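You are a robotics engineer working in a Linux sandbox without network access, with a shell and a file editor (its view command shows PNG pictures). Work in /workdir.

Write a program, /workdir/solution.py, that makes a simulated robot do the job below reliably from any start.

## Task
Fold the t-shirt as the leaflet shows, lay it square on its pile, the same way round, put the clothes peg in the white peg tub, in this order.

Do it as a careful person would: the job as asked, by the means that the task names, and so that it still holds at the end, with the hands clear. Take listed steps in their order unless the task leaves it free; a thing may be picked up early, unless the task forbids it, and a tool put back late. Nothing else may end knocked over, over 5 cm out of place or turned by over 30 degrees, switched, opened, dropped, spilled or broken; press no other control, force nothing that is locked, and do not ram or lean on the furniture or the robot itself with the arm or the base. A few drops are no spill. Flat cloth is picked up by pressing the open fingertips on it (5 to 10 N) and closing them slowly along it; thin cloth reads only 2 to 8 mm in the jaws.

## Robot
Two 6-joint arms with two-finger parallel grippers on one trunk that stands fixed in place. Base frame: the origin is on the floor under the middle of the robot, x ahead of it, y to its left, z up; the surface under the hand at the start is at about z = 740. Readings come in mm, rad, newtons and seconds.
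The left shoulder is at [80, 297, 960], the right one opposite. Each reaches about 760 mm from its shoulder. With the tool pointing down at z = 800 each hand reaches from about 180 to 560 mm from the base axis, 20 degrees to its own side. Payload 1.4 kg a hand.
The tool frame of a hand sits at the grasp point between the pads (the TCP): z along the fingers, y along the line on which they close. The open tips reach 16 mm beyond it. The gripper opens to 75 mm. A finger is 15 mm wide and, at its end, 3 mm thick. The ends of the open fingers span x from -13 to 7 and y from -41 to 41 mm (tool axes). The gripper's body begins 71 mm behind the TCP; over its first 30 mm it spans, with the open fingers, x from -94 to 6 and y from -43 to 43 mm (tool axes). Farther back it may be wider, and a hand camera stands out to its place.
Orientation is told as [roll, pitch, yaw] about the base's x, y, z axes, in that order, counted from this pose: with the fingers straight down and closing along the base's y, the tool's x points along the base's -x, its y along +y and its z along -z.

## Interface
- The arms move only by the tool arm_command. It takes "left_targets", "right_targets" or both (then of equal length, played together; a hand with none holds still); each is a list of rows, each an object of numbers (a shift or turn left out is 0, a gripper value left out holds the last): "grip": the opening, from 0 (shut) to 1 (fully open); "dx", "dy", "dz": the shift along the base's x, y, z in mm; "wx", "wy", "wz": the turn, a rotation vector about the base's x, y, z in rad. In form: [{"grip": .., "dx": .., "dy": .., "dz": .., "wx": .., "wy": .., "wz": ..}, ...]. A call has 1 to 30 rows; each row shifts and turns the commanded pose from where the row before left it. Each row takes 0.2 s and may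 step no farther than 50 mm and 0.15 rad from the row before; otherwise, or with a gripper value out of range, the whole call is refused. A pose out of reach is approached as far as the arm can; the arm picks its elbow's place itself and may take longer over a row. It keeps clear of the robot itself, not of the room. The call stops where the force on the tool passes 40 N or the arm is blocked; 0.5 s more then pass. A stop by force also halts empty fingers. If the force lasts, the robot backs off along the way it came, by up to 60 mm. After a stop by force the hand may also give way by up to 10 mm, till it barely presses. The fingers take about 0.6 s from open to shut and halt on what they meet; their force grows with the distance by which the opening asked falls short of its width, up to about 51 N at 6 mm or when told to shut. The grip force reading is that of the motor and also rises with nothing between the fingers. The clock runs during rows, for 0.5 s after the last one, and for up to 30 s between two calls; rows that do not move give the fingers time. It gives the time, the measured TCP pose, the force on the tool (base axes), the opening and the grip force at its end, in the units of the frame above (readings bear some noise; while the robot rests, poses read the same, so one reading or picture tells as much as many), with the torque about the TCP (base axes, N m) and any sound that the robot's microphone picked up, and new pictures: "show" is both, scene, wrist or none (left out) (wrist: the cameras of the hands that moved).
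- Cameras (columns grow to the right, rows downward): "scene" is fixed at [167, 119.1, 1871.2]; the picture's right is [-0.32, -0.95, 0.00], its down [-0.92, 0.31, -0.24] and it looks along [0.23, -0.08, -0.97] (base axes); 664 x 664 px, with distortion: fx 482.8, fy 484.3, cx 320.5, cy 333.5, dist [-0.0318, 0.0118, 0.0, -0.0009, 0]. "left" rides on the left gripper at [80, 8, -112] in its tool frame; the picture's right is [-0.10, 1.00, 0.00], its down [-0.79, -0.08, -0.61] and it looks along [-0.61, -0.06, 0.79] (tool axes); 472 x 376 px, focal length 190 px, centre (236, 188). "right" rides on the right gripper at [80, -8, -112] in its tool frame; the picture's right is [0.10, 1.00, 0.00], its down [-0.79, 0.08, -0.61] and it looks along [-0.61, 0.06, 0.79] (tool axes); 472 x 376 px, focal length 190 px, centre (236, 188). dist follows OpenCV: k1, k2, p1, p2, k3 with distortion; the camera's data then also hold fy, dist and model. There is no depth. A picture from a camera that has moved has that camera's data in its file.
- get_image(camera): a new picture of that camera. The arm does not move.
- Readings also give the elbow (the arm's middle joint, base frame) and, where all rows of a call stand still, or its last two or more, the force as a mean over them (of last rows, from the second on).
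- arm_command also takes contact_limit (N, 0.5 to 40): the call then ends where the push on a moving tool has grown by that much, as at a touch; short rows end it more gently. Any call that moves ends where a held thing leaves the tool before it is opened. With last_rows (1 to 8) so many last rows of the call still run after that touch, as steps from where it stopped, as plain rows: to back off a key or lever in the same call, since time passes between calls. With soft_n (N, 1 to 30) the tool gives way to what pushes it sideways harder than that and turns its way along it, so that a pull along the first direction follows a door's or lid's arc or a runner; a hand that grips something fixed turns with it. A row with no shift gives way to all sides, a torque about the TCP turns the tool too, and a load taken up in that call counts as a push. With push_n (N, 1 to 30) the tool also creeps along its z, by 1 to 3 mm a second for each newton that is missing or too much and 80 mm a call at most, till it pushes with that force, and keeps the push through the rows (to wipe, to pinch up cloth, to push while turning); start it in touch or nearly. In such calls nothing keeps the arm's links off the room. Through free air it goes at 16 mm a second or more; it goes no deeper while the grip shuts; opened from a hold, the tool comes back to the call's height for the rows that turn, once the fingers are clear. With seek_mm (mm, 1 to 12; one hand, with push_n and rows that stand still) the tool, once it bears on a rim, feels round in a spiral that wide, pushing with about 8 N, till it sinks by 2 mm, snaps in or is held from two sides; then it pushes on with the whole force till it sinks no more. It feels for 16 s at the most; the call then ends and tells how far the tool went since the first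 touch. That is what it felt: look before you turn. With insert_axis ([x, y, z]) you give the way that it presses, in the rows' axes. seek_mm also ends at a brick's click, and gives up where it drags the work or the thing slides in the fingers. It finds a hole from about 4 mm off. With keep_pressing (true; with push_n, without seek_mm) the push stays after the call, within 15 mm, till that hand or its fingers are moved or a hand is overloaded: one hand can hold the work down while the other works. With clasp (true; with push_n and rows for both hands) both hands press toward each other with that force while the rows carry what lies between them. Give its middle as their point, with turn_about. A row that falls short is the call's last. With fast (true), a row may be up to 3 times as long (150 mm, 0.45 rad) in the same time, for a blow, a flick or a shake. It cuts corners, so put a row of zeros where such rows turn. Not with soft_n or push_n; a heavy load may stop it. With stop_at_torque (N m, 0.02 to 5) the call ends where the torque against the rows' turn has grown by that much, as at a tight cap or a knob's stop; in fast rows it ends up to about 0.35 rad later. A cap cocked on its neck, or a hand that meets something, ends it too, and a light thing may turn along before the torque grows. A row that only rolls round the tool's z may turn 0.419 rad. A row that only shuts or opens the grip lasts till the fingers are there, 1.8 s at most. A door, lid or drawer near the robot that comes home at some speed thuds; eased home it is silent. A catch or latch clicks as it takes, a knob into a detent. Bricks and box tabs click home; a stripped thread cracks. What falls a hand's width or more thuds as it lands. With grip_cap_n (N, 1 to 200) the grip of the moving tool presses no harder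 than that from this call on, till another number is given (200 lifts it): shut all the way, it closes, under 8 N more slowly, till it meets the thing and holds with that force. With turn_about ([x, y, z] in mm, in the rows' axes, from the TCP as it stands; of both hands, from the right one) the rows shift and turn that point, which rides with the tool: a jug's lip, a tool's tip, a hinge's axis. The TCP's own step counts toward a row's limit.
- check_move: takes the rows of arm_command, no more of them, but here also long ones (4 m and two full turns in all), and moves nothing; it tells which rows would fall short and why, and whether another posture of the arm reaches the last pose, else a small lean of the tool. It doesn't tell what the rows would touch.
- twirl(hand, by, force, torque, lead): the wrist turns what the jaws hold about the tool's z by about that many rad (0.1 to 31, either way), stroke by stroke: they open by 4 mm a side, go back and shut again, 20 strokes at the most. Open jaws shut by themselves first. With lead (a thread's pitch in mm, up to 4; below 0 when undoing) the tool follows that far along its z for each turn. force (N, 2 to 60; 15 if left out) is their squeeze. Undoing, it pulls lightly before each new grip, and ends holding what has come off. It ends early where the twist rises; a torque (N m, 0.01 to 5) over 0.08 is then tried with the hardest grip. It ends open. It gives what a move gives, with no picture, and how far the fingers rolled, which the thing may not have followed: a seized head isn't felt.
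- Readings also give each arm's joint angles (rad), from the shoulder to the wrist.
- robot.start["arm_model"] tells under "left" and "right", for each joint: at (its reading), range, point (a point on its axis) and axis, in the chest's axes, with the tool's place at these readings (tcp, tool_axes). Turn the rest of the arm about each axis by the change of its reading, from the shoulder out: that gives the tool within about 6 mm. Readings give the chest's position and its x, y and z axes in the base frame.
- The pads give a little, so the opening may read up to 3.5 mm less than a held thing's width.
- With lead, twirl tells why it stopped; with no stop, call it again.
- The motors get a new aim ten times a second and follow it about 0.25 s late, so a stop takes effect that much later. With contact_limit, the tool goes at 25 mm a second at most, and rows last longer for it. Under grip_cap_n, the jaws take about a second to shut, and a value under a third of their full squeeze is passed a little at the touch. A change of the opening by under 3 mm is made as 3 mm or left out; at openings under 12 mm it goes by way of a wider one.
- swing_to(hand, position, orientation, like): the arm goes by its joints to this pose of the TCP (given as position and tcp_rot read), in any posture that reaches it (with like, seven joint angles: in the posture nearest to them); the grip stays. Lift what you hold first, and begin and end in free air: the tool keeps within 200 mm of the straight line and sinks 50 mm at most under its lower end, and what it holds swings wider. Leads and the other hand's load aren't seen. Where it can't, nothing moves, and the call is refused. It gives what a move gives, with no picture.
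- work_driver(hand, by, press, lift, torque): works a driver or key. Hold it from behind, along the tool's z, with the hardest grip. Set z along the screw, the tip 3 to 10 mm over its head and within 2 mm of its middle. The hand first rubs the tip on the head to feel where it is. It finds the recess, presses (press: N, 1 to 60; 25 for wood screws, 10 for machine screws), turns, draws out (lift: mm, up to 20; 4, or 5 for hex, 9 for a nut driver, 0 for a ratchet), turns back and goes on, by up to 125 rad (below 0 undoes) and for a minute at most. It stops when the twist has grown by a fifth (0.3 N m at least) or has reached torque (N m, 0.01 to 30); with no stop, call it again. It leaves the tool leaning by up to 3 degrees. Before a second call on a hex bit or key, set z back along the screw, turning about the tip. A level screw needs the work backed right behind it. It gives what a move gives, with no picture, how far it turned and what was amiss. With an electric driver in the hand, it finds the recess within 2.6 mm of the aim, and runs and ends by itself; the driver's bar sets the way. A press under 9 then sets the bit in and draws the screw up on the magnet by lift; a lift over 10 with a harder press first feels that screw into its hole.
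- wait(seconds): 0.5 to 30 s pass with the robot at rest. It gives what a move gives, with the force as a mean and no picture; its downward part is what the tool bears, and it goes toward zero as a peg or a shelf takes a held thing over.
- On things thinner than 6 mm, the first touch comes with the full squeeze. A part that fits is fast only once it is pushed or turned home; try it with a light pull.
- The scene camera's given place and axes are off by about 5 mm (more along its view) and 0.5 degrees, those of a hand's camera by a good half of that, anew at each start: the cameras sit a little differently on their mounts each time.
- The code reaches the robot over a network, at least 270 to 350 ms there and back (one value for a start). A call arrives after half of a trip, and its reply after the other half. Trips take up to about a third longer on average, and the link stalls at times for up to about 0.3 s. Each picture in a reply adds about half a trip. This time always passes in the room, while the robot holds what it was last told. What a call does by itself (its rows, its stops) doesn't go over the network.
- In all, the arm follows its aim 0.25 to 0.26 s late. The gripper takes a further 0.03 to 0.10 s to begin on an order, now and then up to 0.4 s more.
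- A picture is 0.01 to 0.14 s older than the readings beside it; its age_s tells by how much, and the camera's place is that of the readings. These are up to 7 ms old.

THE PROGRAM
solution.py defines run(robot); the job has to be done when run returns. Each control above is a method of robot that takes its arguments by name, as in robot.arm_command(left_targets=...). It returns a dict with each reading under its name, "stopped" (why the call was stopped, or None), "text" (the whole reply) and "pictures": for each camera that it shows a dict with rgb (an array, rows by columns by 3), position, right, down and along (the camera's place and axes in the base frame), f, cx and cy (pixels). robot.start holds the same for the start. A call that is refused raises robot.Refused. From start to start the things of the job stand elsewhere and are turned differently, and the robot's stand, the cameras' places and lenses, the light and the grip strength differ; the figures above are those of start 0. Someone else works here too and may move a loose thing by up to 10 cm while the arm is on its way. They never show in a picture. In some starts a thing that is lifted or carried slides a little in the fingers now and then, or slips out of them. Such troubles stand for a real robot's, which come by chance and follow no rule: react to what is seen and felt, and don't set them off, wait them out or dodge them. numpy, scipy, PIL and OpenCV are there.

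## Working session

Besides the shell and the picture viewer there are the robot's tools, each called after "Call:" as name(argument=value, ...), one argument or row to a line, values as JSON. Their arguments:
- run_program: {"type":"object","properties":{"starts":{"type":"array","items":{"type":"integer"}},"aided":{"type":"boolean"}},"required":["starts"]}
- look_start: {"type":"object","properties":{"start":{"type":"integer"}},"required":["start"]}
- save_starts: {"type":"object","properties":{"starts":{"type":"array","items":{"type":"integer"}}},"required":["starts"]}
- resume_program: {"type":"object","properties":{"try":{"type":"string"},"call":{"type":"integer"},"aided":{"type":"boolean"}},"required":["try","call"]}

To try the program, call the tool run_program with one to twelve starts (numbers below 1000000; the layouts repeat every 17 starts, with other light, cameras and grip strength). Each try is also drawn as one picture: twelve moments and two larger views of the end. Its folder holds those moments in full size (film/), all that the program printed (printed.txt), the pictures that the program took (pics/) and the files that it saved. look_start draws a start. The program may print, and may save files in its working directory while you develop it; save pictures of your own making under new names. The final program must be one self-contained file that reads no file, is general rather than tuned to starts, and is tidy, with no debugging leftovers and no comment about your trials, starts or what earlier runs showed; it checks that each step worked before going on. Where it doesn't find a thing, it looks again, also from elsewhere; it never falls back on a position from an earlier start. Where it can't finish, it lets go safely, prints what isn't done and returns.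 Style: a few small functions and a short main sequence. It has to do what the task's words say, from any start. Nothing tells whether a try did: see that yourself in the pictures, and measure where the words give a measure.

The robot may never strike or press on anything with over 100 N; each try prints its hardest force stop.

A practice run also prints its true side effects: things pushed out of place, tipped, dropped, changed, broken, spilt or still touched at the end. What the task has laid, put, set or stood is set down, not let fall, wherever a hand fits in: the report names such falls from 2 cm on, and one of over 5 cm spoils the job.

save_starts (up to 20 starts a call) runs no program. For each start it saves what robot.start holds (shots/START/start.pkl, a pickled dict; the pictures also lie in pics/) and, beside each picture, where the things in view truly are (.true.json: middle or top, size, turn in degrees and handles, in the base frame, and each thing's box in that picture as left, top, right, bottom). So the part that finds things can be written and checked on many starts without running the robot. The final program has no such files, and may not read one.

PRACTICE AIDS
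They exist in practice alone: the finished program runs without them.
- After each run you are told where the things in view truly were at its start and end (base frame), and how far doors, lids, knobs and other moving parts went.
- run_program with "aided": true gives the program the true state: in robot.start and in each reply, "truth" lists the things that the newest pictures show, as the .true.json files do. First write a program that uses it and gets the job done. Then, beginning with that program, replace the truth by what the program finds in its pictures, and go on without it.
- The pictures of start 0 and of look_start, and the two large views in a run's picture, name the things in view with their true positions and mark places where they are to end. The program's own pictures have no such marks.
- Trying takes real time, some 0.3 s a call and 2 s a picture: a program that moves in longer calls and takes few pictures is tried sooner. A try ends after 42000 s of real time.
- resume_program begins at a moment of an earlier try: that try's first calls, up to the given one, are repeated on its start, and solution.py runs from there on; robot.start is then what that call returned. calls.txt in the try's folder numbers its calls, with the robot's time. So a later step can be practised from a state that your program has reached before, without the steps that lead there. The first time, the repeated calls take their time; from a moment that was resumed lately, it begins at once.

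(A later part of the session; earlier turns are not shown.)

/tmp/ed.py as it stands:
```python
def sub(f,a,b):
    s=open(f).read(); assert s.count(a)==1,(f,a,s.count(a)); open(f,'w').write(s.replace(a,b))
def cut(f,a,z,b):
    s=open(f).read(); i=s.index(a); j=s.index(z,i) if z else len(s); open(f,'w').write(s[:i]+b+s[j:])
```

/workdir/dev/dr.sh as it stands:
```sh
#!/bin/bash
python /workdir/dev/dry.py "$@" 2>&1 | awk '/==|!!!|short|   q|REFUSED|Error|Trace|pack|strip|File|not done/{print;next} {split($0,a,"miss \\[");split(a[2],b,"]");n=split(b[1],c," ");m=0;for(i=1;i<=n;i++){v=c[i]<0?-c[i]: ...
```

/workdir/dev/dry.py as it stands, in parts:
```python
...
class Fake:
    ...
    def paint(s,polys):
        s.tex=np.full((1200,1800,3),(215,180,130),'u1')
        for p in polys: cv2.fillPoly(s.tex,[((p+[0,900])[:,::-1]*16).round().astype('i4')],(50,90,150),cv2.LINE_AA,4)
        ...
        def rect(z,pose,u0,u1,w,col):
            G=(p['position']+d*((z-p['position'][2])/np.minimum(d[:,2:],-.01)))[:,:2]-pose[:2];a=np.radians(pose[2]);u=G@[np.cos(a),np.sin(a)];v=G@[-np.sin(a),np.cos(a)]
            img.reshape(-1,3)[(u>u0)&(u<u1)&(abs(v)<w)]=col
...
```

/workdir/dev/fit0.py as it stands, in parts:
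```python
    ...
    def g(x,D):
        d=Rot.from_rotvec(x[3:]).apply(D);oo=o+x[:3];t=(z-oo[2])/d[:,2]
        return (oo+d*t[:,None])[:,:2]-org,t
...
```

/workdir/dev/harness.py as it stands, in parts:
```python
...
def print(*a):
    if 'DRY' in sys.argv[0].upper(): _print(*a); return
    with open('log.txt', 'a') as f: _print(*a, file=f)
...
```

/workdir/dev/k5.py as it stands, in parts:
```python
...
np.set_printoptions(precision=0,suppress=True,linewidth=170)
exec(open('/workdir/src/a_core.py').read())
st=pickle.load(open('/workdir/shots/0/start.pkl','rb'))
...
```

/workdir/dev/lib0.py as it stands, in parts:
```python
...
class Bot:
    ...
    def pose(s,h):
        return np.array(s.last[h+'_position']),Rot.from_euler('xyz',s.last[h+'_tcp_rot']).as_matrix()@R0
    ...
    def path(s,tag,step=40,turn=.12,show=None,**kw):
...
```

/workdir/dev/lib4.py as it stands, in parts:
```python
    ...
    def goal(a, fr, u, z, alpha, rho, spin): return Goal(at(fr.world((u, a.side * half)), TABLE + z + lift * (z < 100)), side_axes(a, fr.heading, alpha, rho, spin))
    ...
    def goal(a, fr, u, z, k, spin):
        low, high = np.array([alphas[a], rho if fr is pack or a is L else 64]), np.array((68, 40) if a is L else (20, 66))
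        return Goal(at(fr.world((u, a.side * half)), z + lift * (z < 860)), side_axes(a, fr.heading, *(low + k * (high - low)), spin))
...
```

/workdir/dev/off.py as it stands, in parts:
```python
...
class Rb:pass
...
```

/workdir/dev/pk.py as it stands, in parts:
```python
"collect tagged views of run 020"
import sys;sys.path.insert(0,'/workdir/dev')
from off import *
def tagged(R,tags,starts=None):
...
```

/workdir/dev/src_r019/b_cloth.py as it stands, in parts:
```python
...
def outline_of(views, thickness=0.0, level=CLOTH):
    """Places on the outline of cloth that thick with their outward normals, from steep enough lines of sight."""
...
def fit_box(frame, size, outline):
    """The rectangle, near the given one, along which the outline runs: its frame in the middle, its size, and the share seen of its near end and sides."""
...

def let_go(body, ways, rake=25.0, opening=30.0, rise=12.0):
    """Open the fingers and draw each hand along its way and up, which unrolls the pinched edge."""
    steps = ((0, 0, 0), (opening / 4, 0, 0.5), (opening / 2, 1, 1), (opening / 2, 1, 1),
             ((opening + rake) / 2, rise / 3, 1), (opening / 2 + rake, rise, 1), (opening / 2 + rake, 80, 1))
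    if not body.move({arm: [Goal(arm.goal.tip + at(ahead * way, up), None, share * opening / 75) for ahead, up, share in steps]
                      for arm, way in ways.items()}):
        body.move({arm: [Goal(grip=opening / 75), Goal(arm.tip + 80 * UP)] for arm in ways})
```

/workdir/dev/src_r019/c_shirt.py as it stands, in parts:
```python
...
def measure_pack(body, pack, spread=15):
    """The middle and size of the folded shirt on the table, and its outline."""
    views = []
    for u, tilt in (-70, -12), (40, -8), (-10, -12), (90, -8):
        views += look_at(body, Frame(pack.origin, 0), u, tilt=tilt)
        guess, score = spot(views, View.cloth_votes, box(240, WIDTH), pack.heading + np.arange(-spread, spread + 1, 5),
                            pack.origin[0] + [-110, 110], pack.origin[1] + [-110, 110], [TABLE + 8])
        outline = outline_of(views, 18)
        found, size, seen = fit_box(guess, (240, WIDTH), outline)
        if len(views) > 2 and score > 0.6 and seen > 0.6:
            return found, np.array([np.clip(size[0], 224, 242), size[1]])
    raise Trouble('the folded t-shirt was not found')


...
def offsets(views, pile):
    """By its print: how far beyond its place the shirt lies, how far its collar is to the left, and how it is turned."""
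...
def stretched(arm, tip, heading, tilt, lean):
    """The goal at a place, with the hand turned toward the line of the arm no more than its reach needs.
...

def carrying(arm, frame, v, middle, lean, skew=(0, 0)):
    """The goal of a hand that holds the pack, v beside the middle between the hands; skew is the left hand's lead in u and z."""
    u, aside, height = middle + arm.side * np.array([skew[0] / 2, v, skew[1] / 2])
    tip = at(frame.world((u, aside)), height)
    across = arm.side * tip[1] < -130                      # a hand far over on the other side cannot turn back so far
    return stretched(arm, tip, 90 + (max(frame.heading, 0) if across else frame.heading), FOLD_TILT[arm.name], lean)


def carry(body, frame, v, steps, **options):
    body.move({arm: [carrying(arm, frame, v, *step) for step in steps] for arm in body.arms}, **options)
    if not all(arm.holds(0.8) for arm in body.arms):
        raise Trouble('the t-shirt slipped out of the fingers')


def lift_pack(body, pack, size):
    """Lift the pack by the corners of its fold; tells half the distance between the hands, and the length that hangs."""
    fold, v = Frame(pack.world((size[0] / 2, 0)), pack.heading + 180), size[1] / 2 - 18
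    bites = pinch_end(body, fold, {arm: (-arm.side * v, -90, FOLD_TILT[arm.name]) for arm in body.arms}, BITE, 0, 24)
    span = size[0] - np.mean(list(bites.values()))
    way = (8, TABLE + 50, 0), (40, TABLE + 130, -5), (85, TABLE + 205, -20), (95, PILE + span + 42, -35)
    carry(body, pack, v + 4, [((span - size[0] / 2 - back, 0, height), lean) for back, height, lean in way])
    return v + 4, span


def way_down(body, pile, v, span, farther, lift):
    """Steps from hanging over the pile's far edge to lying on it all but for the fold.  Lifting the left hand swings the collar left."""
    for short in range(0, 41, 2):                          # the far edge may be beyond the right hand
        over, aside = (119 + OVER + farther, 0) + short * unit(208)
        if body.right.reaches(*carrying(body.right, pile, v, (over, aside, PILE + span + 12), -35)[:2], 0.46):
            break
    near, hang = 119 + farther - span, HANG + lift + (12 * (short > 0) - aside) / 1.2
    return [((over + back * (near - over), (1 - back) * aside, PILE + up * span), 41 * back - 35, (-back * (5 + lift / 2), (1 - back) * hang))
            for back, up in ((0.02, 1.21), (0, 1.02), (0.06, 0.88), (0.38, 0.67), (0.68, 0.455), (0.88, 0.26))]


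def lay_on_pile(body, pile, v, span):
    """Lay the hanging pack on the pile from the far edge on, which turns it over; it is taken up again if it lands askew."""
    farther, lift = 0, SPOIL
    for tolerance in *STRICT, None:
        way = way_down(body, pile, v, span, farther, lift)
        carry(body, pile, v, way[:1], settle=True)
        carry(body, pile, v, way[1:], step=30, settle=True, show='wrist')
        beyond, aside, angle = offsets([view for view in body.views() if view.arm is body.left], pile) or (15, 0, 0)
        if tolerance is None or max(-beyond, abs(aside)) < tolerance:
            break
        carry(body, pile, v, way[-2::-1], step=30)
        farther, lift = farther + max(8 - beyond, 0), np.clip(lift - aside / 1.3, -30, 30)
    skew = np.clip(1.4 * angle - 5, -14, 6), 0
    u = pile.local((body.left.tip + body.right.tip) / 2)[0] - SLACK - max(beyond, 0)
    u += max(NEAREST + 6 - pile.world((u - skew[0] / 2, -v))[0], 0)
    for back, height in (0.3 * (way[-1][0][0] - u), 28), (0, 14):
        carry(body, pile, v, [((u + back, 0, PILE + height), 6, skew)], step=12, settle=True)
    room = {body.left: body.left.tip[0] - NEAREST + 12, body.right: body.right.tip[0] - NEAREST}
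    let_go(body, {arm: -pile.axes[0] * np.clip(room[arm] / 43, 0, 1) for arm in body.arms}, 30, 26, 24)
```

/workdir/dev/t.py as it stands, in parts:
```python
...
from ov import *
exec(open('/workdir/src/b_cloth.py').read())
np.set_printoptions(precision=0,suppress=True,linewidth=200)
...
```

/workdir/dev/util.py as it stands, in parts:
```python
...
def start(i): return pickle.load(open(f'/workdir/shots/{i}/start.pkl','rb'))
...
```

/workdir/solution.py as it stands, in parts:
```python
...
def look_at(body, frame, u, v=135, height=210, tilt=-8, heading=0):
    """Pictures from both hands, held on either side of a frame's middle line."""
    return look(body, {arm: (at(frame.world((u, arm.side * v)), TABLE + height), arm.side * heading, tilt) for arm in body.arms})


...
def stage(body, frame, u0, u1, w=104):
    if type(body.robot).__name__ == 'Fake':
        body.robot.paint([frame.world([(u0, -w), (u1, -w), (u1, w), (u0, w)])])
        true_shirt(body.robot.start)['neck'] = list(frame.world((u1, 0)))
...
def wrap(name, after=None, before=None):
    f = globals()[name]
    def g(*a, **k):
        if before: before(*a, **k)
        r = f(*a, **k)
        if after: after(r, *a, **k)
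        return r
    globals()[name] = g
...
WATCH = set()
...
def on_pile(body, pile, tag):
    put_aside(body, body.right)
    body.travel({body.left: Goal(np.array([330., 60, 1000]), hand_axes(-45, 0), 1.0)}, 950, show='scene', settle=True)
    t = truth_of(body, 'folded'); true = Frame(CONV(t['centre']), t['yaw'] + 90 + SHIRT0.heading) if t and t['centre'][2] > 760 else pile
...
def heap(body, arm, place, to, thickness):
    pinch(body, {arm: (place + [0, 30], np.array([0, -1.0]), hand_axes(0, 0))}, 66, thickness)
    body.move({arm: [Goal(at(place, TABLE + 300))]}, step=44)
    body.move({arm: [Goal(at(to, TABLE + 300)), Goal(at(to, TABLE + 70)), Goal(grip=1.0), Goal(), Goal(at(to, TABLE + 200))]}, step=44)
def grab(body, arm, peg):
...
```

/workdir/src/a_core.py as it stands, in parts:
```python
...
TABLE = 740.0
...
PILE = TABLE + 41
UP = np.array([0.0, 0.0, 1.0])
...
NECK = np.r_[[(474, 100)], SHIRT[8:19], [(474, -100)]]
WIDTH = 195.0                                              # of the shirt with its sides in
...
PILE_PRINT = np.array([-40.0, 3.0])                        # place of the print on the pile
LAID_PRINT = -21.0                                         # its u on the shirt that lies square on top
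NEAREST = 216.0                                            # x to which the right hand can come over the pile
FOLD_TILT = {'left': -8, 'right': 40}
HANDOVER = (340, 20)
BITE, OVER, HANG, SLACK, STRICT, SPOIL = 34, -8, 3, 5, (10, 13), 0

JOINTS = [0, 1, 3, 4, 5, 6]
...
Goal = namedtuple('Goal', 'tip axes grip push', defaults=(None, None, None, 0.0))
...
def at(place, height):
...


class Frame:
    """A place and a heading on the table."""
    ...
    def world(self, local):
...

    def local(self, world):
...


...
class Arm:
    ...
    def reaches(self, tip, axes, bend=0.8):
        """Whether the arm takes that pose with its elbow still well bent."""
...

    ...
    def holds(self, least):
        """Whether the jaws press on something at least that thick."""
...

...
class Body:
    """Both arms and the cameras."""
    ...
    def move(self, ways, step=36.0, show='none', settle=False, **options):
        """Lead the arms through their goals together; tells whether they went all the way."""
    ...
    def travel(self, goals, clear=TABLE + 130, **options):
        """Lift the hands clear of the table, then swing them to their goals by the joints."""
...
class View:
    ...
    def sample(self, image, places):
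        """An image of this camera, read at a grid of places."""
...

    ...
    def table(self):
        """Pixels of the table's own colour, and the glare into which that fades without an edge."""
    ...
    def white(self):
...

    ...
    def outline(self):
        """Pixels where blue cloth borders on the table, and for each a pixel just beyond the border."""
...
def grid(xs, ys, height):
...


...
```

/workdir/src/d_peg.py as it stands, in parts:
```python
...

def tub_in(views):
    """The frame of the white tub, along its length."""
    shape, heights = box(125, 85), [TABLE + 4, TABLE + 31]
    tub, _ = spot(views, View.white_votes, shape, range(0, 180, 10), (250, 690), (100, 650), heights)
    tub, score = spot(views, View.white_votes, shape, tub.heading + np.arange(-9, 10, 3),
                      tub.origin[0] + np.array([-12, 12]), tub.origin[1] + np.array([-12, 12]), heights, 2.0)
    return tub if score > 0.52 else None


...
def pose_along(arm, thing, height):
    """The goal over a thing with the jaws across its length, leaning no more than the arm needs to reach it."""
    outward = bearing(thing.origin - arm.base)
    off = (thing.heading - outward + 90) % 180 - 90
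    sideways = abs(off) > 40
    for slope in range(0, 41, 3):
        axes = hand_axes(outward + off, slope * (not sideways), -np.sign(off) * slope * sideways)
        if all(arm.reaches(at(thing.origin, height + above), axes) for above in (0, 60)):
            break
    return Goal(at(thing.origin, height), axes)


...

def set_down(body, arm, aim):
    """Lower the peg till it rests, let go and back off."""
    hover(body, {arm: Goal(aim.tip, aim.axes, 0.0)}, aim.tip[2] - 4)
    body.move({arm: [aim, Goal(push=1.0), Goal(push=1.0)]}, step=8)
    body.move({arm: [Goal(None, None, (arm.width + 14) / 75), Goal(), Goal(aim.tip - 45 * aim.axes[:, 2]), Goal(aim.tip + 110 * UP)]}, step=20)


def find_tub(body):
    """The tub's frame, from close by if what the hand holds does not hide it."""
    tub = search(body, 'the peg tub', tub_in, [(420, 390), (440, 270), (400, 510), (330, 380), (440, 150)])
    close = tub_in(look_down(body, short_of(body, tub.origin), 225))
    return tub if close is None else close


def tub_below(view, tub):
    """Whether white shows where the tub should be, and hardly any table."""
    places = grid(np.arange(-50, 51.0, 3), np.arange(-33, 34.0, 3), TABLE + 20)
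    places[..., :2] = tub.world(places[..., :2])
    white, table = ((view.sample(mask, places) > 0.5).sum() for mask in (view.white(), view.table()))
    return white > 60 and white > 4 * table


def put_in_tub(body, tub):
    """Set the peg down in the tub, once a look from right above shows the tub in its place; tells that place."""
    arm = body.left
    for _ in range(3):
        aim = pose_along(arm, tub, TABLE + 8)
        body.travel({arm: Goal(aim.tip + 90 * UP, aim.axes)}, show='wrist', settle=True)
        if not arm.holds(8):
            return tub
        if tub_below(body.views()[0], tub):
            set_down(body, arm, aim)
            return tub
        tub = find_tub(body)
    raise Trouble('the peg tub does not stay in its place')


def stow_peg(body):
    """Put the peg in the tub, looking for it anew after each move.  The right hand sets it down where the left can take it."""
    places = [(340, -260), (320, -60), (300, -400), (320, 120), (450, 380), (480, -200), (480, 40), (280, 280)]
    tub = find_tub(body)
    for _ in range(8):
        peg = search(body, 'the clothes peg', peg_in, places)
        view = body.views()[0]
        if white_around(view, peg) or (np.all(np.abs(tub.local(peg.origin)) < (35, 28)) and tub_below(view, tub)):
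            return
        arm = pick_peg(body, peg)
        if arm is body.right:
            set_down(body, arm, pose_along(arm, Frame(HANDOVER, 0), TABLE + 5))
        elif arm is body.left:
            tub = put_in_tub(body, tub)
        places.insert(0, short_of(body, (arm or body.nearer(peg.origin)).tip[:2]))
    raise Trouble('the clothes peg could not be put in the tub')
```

```bash
cd /workdir; cat > /tmp/e.py <<'E'
import sys;sys.path.insert(0,'/workdir/dev')
from ed import *
f='/workdir/src/a_core.py'
sub(f,'''NEAREST = 216.0                                            # x to which the right hand can come over the pile
''','''NEAREST = {'left': 208, 'right': 228}                      # x to which an upright hand can come over the pile
''')
sub(f,'HANDOVER = (340, 20)\nBITE, OVER, HANG, SLACK, STRICT, SPOIL = 34, -8, 3, 5, (10, 13), 0\n','HANDOVER = (410, 10)                                       # where the peg changes hands\n')
sub(f,'LAID_PRINT = -21.0 ','LAID_PRINT = -22.0 ')
f='/workdir/src/b_cloth.py'
cut(f,'def let_go(',None,'''def let_go(body, ways, rake=25.0, opening=30.0, rise=12.0, pose=lambda arm, tip: Goal(tip)):
    """Open the fingers and draw each hand along its way and up, which unrolls the pinched edge."""
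    steps = ((0, 0, 0), (opening / 4, 0, 0.5), (opening / 2, 1, 1), (opening / 2, 1, 1),
             ((opening + rake) / 2, rise / 3, 1), (opening / 2 + rake, rise, 1), (opening / 2 + rake, 80, 1))
    if not body.move({arm: [pose(arm, arm.goal.tip + at(ahead * way, up))._replace(grip=share * opening / 75) for ahead, up, share in steps]
                      for arm, way in ways.items()}):
        body.move({arm: [Goal(grip=opening / 75), Goal(arm.tip + 80 * UP)] for arm in ways})
''')
f='/workdir/src/c_shirt.py'
sub(f,'''    """The middle and size of the folded shirt on the table, and its outline."""
    views = []
    for u, tilt in (-70, -12), (40, -8), (-10, -12), (90, -8):
''','''    """The middle and size of the folded shirt on the table."""
    views = []
    for u, tilt, enough in (-70, -12, 2), (40, -8, 0.6), (-10, -12, 0.6), (90, -8, 0):
''')
sub(f,'''        outline = outline_of(views, 18)
        found, size, seen = fit_box(guess, (240, WIDTH), outline)
        if len(views) > 2 and score > 0.6 and seen > 0.6:
''','''        found, size, seen = fit_box(guess, (240, WIDTH), outline_of(views, 18))
        if score > 0.6 and seen >= enough:
''')
cut(f,'def carrying(','def carry(','''def hand_at(arm, frame, tip, lean):
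    """The goal of a hand that holds the pack's fold.  Close to the robot the fingers point toward it, to keep the wrist off it."""
    across = arm.side * tip[1] < -130                      # a hand far over on the other side cannot turn back so far
    heading = 90 + (max(frame.heading, 0) if across else frame.heading)
    tip = np.r_[max(tip[0], NEAREST[arm.name] - 30), tip[1:]]
    return stretched(arm, tip, heading, FOLD_TILT[arm.name], lean + 0.8 * max(NEAREST[arm.name] - tip[0], 0))


def carrying(arm, frame, v, middle, lean, skew=(0, 0)):
    """The goal of a hand v beside the middle between the hands; skew is the left hand's lead in u and z."""
    u, aside, height = middle + arm.side * np.array([skew[0] / 2, v, skew[1] / 2])
    return hand_at(arm, frame, at(frame.world((u, aside)), height), lean)


''')
sub(f,'BITE, 0, 24)','34, 0, 24)')
sub(f,'(119 + OVER + farther, 0)','(111 + farther, 0)')
sub(f,'HANG + lift','3 + lift')
cut(f,'def lay_on_pile(',None,'''def lay_on_pile(body, pile, v, span):
    """Lay the hanging pack on the pile from the far edge on, which turns it over; it is taken up again if it lands askew."""
    farther, lift = 0, 0
    for tolerance in 12, 16, None:
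        way = way_down(body, pile, v, span, farther, lift)
        carry(body, pile, v, way[:1], settle=True)
        carry(body, pile, v, way[1:], step=30, settle=True, show='wrist')
        beyond, aside, _ = offsets([view for view in body.views() if view.arm is body.left], pile) or (15, 0, 0)
        if tolerance is None or max(-beyond, abs(aside)) < tolerance:
            break
        carry(body, pile, v, way[-2::-1], step=30)
        farther, lift = farther + max(8 - beyond, 0), np.clip(lift - aside / 1.3, -30, 30)
    pull_square(body, pile, v, max(beyond, 0), aside)


def pull_square(body, pile, v, beyond, aside):
    """Draw the shirt to its place by the fold, and let go.  The collar swings toward the hand that draws more."""
    left, right = (pile.local(arm.tip)[0] for arm in body.arms)
    middle, skew = (left + right) / 2, np.clip(left - right + 0.75 * (aside - 3.5), -18, 10)
    pull = beyond + 5
    pull -= max(0, *(NEAREST[arm.name] - 19 - pile.world((middle - pull + arm.side * skew / 2, arm.side * v))[0] for arm in body.arms))
    for share, height in (0.7, 28), (1, 14):
        carry(body, pile, v, [((middle - share * pull, 0, PILE + height), 6, (skew, 0))], step=12, settle=True)
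    let_go(body, {arm: -pile.axes[0] for arm in body.arms}, 16, 26, 20, lambda arm, tip: hand_at(arm, pile, tip, 6))
''')
f='/workdir/src/d_peg.py'
sub(f,'''    return tub if score > 0.52 else None
''','''    places = area_of(tub, 125, 85, TABLE + 31)
    light = np.concatenate([view.sample(view.rgb.sum(-1), places)[view.sample(view.white(), places) > 0.5] for view in views])
    return tub if score > 0.52 and np.percentile(light, 8) < 0.8 * np.percentile(light, 92) else None
''')
sub(f,'''def tub_in(views):
    """The frame of the white tub, along its length."""
''','''def area_of(frame, length, width, height):
    places = grid(np.arange(-length / 2, length / 2, 3), np.arange(-width / 2, width / 2, 3), height)
    places[..., :2] = frame.world(places[..., :2])
    return places


def tub_in(views):
    """The frame of the white tub, along its length.  Unlike glare, it has walls that are darker than its floor."""
''')
sub(f,'''    places = grid(np.arange(-50, 51.0, 3), np.arange(-33, 34.0, 3), TABLE + 20)
    places[..., :2] = tub.world(places[..., :2])
''','''    places = area_of(tub, 101, 67, TABLE + 20)
''')
sub(f,'''    for slope in range(0, 41, 3):
''','''    for slope in np.arange(np.clip(0.35 * (thing.origin[0] - 295), -12 if sideways else -27, 0), 41, 3):
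''')
sub(f,'leaning no more than the arm needs to reach it."""','leaning no more than the arm needs to reach it and to keep off the robot."""')
cut(f,'def set_down(','def find_tub','''def bring(body, arm, aim, clear):
    """Carry the peg at the clear height, and look down from just over the aim; tells whether it is still in the hand."""
    body.travel({arm: Goal(at(aim.tip, clear), aim.axes)}, clear, settle=True)
    if arm.holds(8):
        body.move({arm: [Goal(aim.tip + 58 * UP, aim.axes), Goal(aim.tip + 48 * UP)]}, step=20, show='wrist', settle=True)
    if not arm.holds(8):
        body.move({arm: [Goal(grip=1.0)]})
    return arm.grip == 0


def set_down(body, arm, aim):
    """Lower the peg till it rests, let go and back off."""
    body.move({arm: [Goal(aim.tip + 30 * UP, aim.axes), Goal(aim.tip + 16 * UP)]}, step=14, settle=True)
    body.move({arm: [aim, Goal(push=1.0), Goal(push=1.0)]}, step=8)
    body.move({arm: [Goal(None, None, (arm.width + 14) / 75), Goal(), Goal(aim.tip - 45 * aim.axes[:, 2]), Goal(aim.tip + 110 * UP)]}, step=20)


def put_on_table(body, arm):
    """Set the peg down where both hands reach it."""
    aim = pose_along(arm, Frame(HANDOVER, 0), TABLE + 5)
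    if bring(body, arm, aim, TABLE + (70 if arm is body.right else 110)):
        set_down(body, arm, aim)


''')
sub(f,'''        body.travel({arm: Goal(aim.tip + 90 * UP, aim.axes)}, show='wrist', settle=True)
        if not arm.holds(8):
            return tub
''','''        if not bring(body, arm, aim, TABLE + 110):
            return tub
''')
sub(f,'''            set_down(body, arm, pose_along(arm, Frame(HANDOVER, 0), TABLE + 5))
''','''            put_on_table(body, arm)
''')
f='/workdir/src/e_main.py'
sub(f,'''            set_down(body, arm, pose_along(arm, Frame(HANDOVER, 0), TABLE + 5))
    full = [arm for arm in body.arms if arm.grip == 0]
''','''            put_on_table(body, arm)
    full = [arm for arm in body.arms if arm.holds(0.8)]
''')
E
python /tmp/e.py
cat > /tmp/a.py <<'E'
import sys;sys.path.insert(0,'/workdir/dev')
from pk import *
r=Rb();r.start=util.start(0);b=Body(r)
def tl(g): return np.degrees(np.arccos(-g.axes[2,2])).round()
for a in b.arms:
    print(a.name,[ (h,tl(pose_along(a,Frame(HANDOVER,h),745))) for h in (0,20,-20,60,90)])
for p in (218,-329),(200,-200),(250,-100),(240,-420),(500,-400),(520,-170):
    a=b.right;print(p,[(h,tl(g:=pose_along(a,Frame(p,h),745)),a.reaches(g.tip,g.axes)) for h in (0,20,-20,60,90)])
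bad=0
for s,k,tag,views,T in tagged('020',['tub']):
    t=tub_in(views)
    if t is None or np.linalg.norm(t.origin-T['tub'].origin)>15: print(s,k,t and (t.origin-T['tub'].origin),end='; ')
E
python /tmp/a.py; cat dev/dry.py | head -70
```

```text
left [(0, np.float64(0.0)), (20, np.float64(0.0)), (-20, np.float64(0.0)), (60, np.float64(0.0)), (90, np.float64(0.0))]
right [(0, np.float64(0.0)), (20, np.float64(3.0)), (-20, np.float64(0.0)), (60, np.float64(3.0)), (90, np.float64(0.0))]
(218, -329) [(0, np.float64(27.0), np.True_), (20, np.float64(27.0), np.True_), (-20, np.float64(27.0), np.True_), (60, np.float64(12.0), np.True_), (90, np.float64(12.0), np.True_)]
(200, -200) [(0, np.float64(27.0), np.True_), (20, np.float64(27.0), np.True_), (-20, np.float64(12.0), np.True_), (60, np.float64(27.0), np.True_), (90, np.float64(12.0), np.True_)]
(250, -100) [(0, np.float64(12.0), np.True_), (20, np.float64(16.0), np.True_), (-20, np.float64(12.0), np.True_), (60, np.float64(16.0), np.True_), (90, np.float64(12.0), np.True_)]
(240, -420) [(0, np.float64(19.0), np.True_), (20, np.float64(12.0), np.True_), (-20, np.float64(19.0), np.True_), (60, np.float64(12.0), np.True_), (90, np.float64(12.0), np.True_)]
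(500, -400) [(0, np.float64(0.0), np.True_), (20, np.float64(0.0), np.True_), (-20, np.float64(0.0), np.True_), (60, np.float64(0.0), np.True_), (90, np.float64(0.0), np.True_)]
(520, -170) [(0, np.float64(6.0), np.True_), (20, np.float64(6.0), np.True_), (-20, np.float64(3.0), np.True_), (60, np.float64(3.0), np.True_), (90, np.float64(0.0), np.True_)]
18 22 None; 22 28 [ 8.5 18. ]; 29 22 None; 30 24 [15.1 -4.1]; 40 28 None; 54 25 [24.3  1.5]; 58 26 None; 58 27 None; 58 29 None; 65 23 None; 65 27 None; 67 22 None; "kinematic dry run with a flat synthetic picture"
import sys,importlib.util
sys.path.insert(0,'/workdir/dev')
from kin import *
from fit0 import POLY
class Fake:
    class Refused(Exception):pass
    def __init__(s,i):
        s.start=start(i); T={**truth(i%17),**truth(i)}; s.start['truth']=list(T.values()); s.k={h:Kin(s.start['arm_model'][h]) for h in('left','right')}
        s.q={h:s.k[h].at.copy() for h in s.k}; s.c={h:s.k[h].fk(s.q[h]) for h in s.k}; s.t=0; s.g={h:1 for h in s.k}
        import re;PILES=eval(re.search(r'PILES = (\{.*?\})',open('/workdir/dev/h2.py').read(),re.S).group(1));s.pile=PILES[i%17]
        u=T.get('peg tub') or T['white peg tub'];s.tub=(*(u.get('centre') or u['top'])[:2],u['yaw']);s.peg=(*T['clothes peg']['centre'][:2],T['clothes peg']['yaw']);s.held=None
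        t=T['blue club t-shirt'];s.org=np.array([t['own_corners'][0][0],t['neck'][1]]);s.paint([POLY+s.org])
        s.mount={h:(s.c[h][1].T@(s.start['pictures'][h]['position']-s.c[h][0]),Rm(s.start['pictures'][h])@s.c[h][1]) for h in s.k}
        s.start['pictures']={c:s.pic(c) for c in('scene','left','right')}
    def paint(s,polys):
        s.tex=np.full((1200,1800,3),(215,180,130),'u1')
        for p in polys: cv2.fillPoly(s.tex,[((p+[0,900])[:,::-1]*16).round().astype('i4')],(50,90,150),cv2.LINE_AA,4)
    def things(s,p,uv,d,img):
        def rect(z,pose,u0,u1,w,col):
            G=(p['position']+d*((z-p['position'][2])/np.minimum(d[:,2:],-.01)))[:,:2]-pose[:2];a=np.radians(pose[2]);u=G@[np.cos(a),np.sin(a)];v=G@[-np.sin(a),np.cos(a)]
            img.reshape(-1,3)[(u>u0)&(u<u1)&(abs(v)<w)]=col
        for z in 744,758,772: rect(z,s.tub,-62,62,42,(235,225,215))
        if not s.held: rect(749,s.peg,-37,37,10,(170,30,30))
        rect(772,s.pile,-112,112,101,(50,90,150))
        G=(p['position']+d*((781-p['position'][2])/np.minimum(d[:,2:],-.01)))[:,:2]-s.pile[:2];a=np.radians(s.pile[2]);u=abs(G@[np.cos(a),np.sin(a)]+40);v=abs(G@[-np.sin(a),np.cos(a)]-3)
        img.reshape(-1,3)[(abs(np.hypot(u-26.5,v-27.5)-19.5)<2.5)|((u<13)&(v<10))]=(235,225,215)
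    def pic(s,c):
        p=dict(s.start['pictures'][c])
        if c!='scene':
            P,R=s.k[c].fk(s.q[c]);p['position']=P+R@s.mount[c][0];p['right'],p['down'],p['along']=s.mount[c][1]@R.T
        h,w=p['rgb'].shape[:2];uv=np.stack(np.meshgrid(np.arange(w),np.arange(h)),-1).reshape(-1,2)
        d=ray(p,uv);G=p['position']+d*((742-p['position'][2])/np.minimum(d[:,2:],-.01));G=G.reshape(h,w,3).astype('f4')
        p['rgb']=cv2.remap(s.tex,G[...,1]+900,G[...,0],cv2.INTER_LINEAR)
        s.things(p,uv,d,p['rgb'])
        if c!='scene':p['rgb'][200:]=40
        return p
    def arm_command(s,**a):
        n=0;moved=[]
        for h in s.k:
            worst=0
            for r in a.get(h+'_targets',[]):
                d=np.array([r.get(k,0) for k in('dx','dy','dz')]);w=np.array([r.get(k,0) for k in('wx','wy','wz')])
                m=3 if a.get('fast') else 1
                assert np.linalg.norm(d)<=50.01*m and np.linalg.norm(w)<=.1501*m,(d,w)
                s.g[h]=r.get('grip',s.g[h]); assert 0<=s.g[h]<=1
                s.c[h]=(s.c[h][0]+d,Rot.from_rotvec(w).as_matrix()@s.c[h][1])
                q,e=s.k[h].ik(*s.c[h],s.q[h]);worst=max(worst,e)
                fr=np.radians([0.42,1.4,.85,.85,.77,.85]);s.q[h]=np.clip(s.q[h],q-fr,q+fr)
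                P,R=s.k[h].fk(s.q[h])
                if s.g[h]<.03 and not s.held and np.linalg.norm(P-[*s.peg[:2],760])<25: s.held=h
                if s.held==h and s.g[h]>.1: s.held=None;s.peg=(*(P+16*R[:,2])[:2],np.degrees(np.arctan2(R[1,0],R[0,0])));print('   q peg set',s.peg,P,'tub',s.tub)
            n=max(n,len(a.get(h+'_targets',[])))
            if h+'_targets' in a: moved.append(h)
            if worst>2: print('   !!!',h,'short by',round(worst),s.q[h])
        assert 1<=n<=30
        s.t+=.2*n+.9
        cams={'both':['scene']+moved,'scene':['scene'],'wrist':moved}.get(a.get('show'),[])
        o=dict(t=s.t,stopped=None,text='',pictures={c:s.pic(c) for c in cams},truth=s.start['truth'])
        for h in s.k:
            p,R=s.k[h].fk(s.q[h])
            o.update({h+'_position':p.tolist(),h+'_tcp_rot':Rot.from_matrix(R@R0).as_euler('xyz').tolist(),h+'_contact_force':[0,0,0],h+'_gripper_width':max(20 if s.held==h else 6,75*s.g[h]),h+'_gripper_force':50*(s.g[h]<.03),h+'_joint angles':np.insert(s.q[h],2,0).tolist()})
        return o
if __name__=='__main__':
    import os;os.chdir('/tmp')
    sp=importlib.util.spec_from_file_location('s','/workdir/solution.py');m=importlib.util.module_from_spec(sp);sp.loader.exec_module(m)
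    for i in sys.argv[1:]: print('== start',i);f=Fake(int(i));m.run(f);print('== time',f.t)
```

```bash
cd /workdir; cat > /tmp/e.py <<'E'
import sys;sys.path.insert(0,'/workdir/dev')
from ed import *
f='/workdir/src/a_core.py'
sub(f,'''NEAREST = {'left': 208, 'right': 228}                      # x to which an upright hand can come over the pile
''','''NEAREST = 194.0                                            # x to which the fingertips may come over the pile
UPRIGHT = {'left': 208, 'right': 228}                      # x to which an upright hand can come there
''')
f='/workdir/src/c_shirt.py'
sub(f,'''    views = []
    for u, tilt, enough in (-70, -12, 2), (40, -8, 0.6), (-10, -12, 0.6), (90, -8, 0):
''','''    views = look_at(body, Frame(pack.origin, 0), -70, tilt=-12)
    for u, tilt, enough in (40, -8, 0.6), (-10, -12, 0.6), (90, -8, 0):
''')
sub(f,'max(tip[0], NEAREST[arm.name] - 30)','max(tip[0], NEAREST)')
sub(f,'max(NEAREST[arm.name] - tip[0], 0)','max(UPRIGHT[arm.name] - tip[0], 0)')
sub(f,'''    pull = beyond + 5
    pull -= max(0, *(NEAREST[arm.name] - 19 - pile.world((middle - pull + arm.side * skew / 2, arm.side * v))[0] for arm in body.arms))
''','''    room = min(pile.world((middle + side * skew / 2, side * v))[0] for side in (1, -1)) - NEAREST - 12
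    pull = min(beyond + 5, room)
''')
f='/workdir/src/d_peg.py'
sub(f,'TABLE + (70 if arm is body.right else 110)','TABLE + 70')
sub('/workdir/dev/dry.py','for z in 744,758,772: rect(z,s.tub,-62,62,42,(235,225,215))','for z in 744,758,772: rect(z,s.tub,-62,62,42,(175,168,160))\n        rect(758,s.tub,-48,48,30,(235,225,215))')
E
python /tmp/e.py
cat > dev/x10.py <<'E'
_run = run
def run(robot):
    aided = 'truth' in robot.start
    if type(robot).__name__ == 'Fake':
        wrap('measure_strip', before=lambda b, s, *a: stage(b, s, -242, 242, 98))
        wrap('measure_pack', before=lambda b, s, *a: stage(b, s, -118, 118, 98))
        wrap('fold_hem', before=lambda b, s, *a: b.robot.paint([Frame(s.world((-242 - 188, 0)), 0).world(np.r_[NECK, [(250, -100), (250, 100)]])]))
        wrap('lay_on_pile', lambda r, b, *a: b.robot.paint([]))
        globals()['check_laid'] = lambda *a: None
    if aided:
        wrap('pull_square', lambda *a: WATCH.clear(), lambda *a: WATCH.update({'carry', 'let_go'}))
        wrap('check_laid', lambda r, b, p: on_pile(b, p, 'laid'))
    _run(robot)
E
sed -i 's/^def run(robot):\n    body/&/' dev/x10.py; python dev/build.py h2 x10; for s in 6 15 3; do cp solution.py /tmp/s_$s.py; done; (timeout 550 dev/dr.sh 6 > /tmp/d6 & timeout 550 dev/dr.sh 15 > /tmp/d15; wait); cat /tmp/d6 /tmp/d15 | cut -c1-150
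```

```text
== start 6
   strip [412.7  81.3] 0.0 [480.7 197.5]
   strip [524.7  10.8] -0.0 [482.1 197.3]
   pack [459.6  12. ] 0.1 [229.7 197.6]
 61 swivel    t=177.3 T=32944 l tip [453.1  15.  737.2] miss [ -6.5   3.  -10.8] F [0, 0, 0] w 75.0 0 
   pack [361.5  16.4] -17.1 [227.8 197.4]
   q peg set (np.float64(406.99042861124093), np.float64(8.105806989996577), np.float64(179.97406906230708)) [407.    8.1 760.8] tub (533.0, 503.0, -1
   q peg set (np.float64(532.4219917885359), np.float64(500.1200822628565), np.float64(-106.99417129824347)) [529.2 501.1 764. ] tub (533.0, 503.0, -1
== time 322.0
== start 15
   strip [413.1  31.8] 0.0 [480.4 197.5]
   strip [524.6  11.1] 0.0 [481.5 197.4]
   pack [462.3  12.7] 0.1 [234.7 197.6]
 61 swivel    t=176.1 T=32944 l tip [455.8  15.6 737.1] miss [ -6.4   3.  -10.9] F [0, 0, 0] w 75.0 0 
   pack [361.8  16.6] -17.1 [227.6 197.4]
   q peg set (np.float64(407.02915676621757), np.float64(7.636446370477039), np.float64(179.994930472679)) [407.    7.7 761.2] tub (544.0, 477.0, -80.
   q peg set (np.float64(543.2716727767937), np.float64(474.1588931228273), np.float64(-79.99570652684177)) [541.7 473.9 763.6] tub (544.0, 477.0, -80
== time 316.70000000000005
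```

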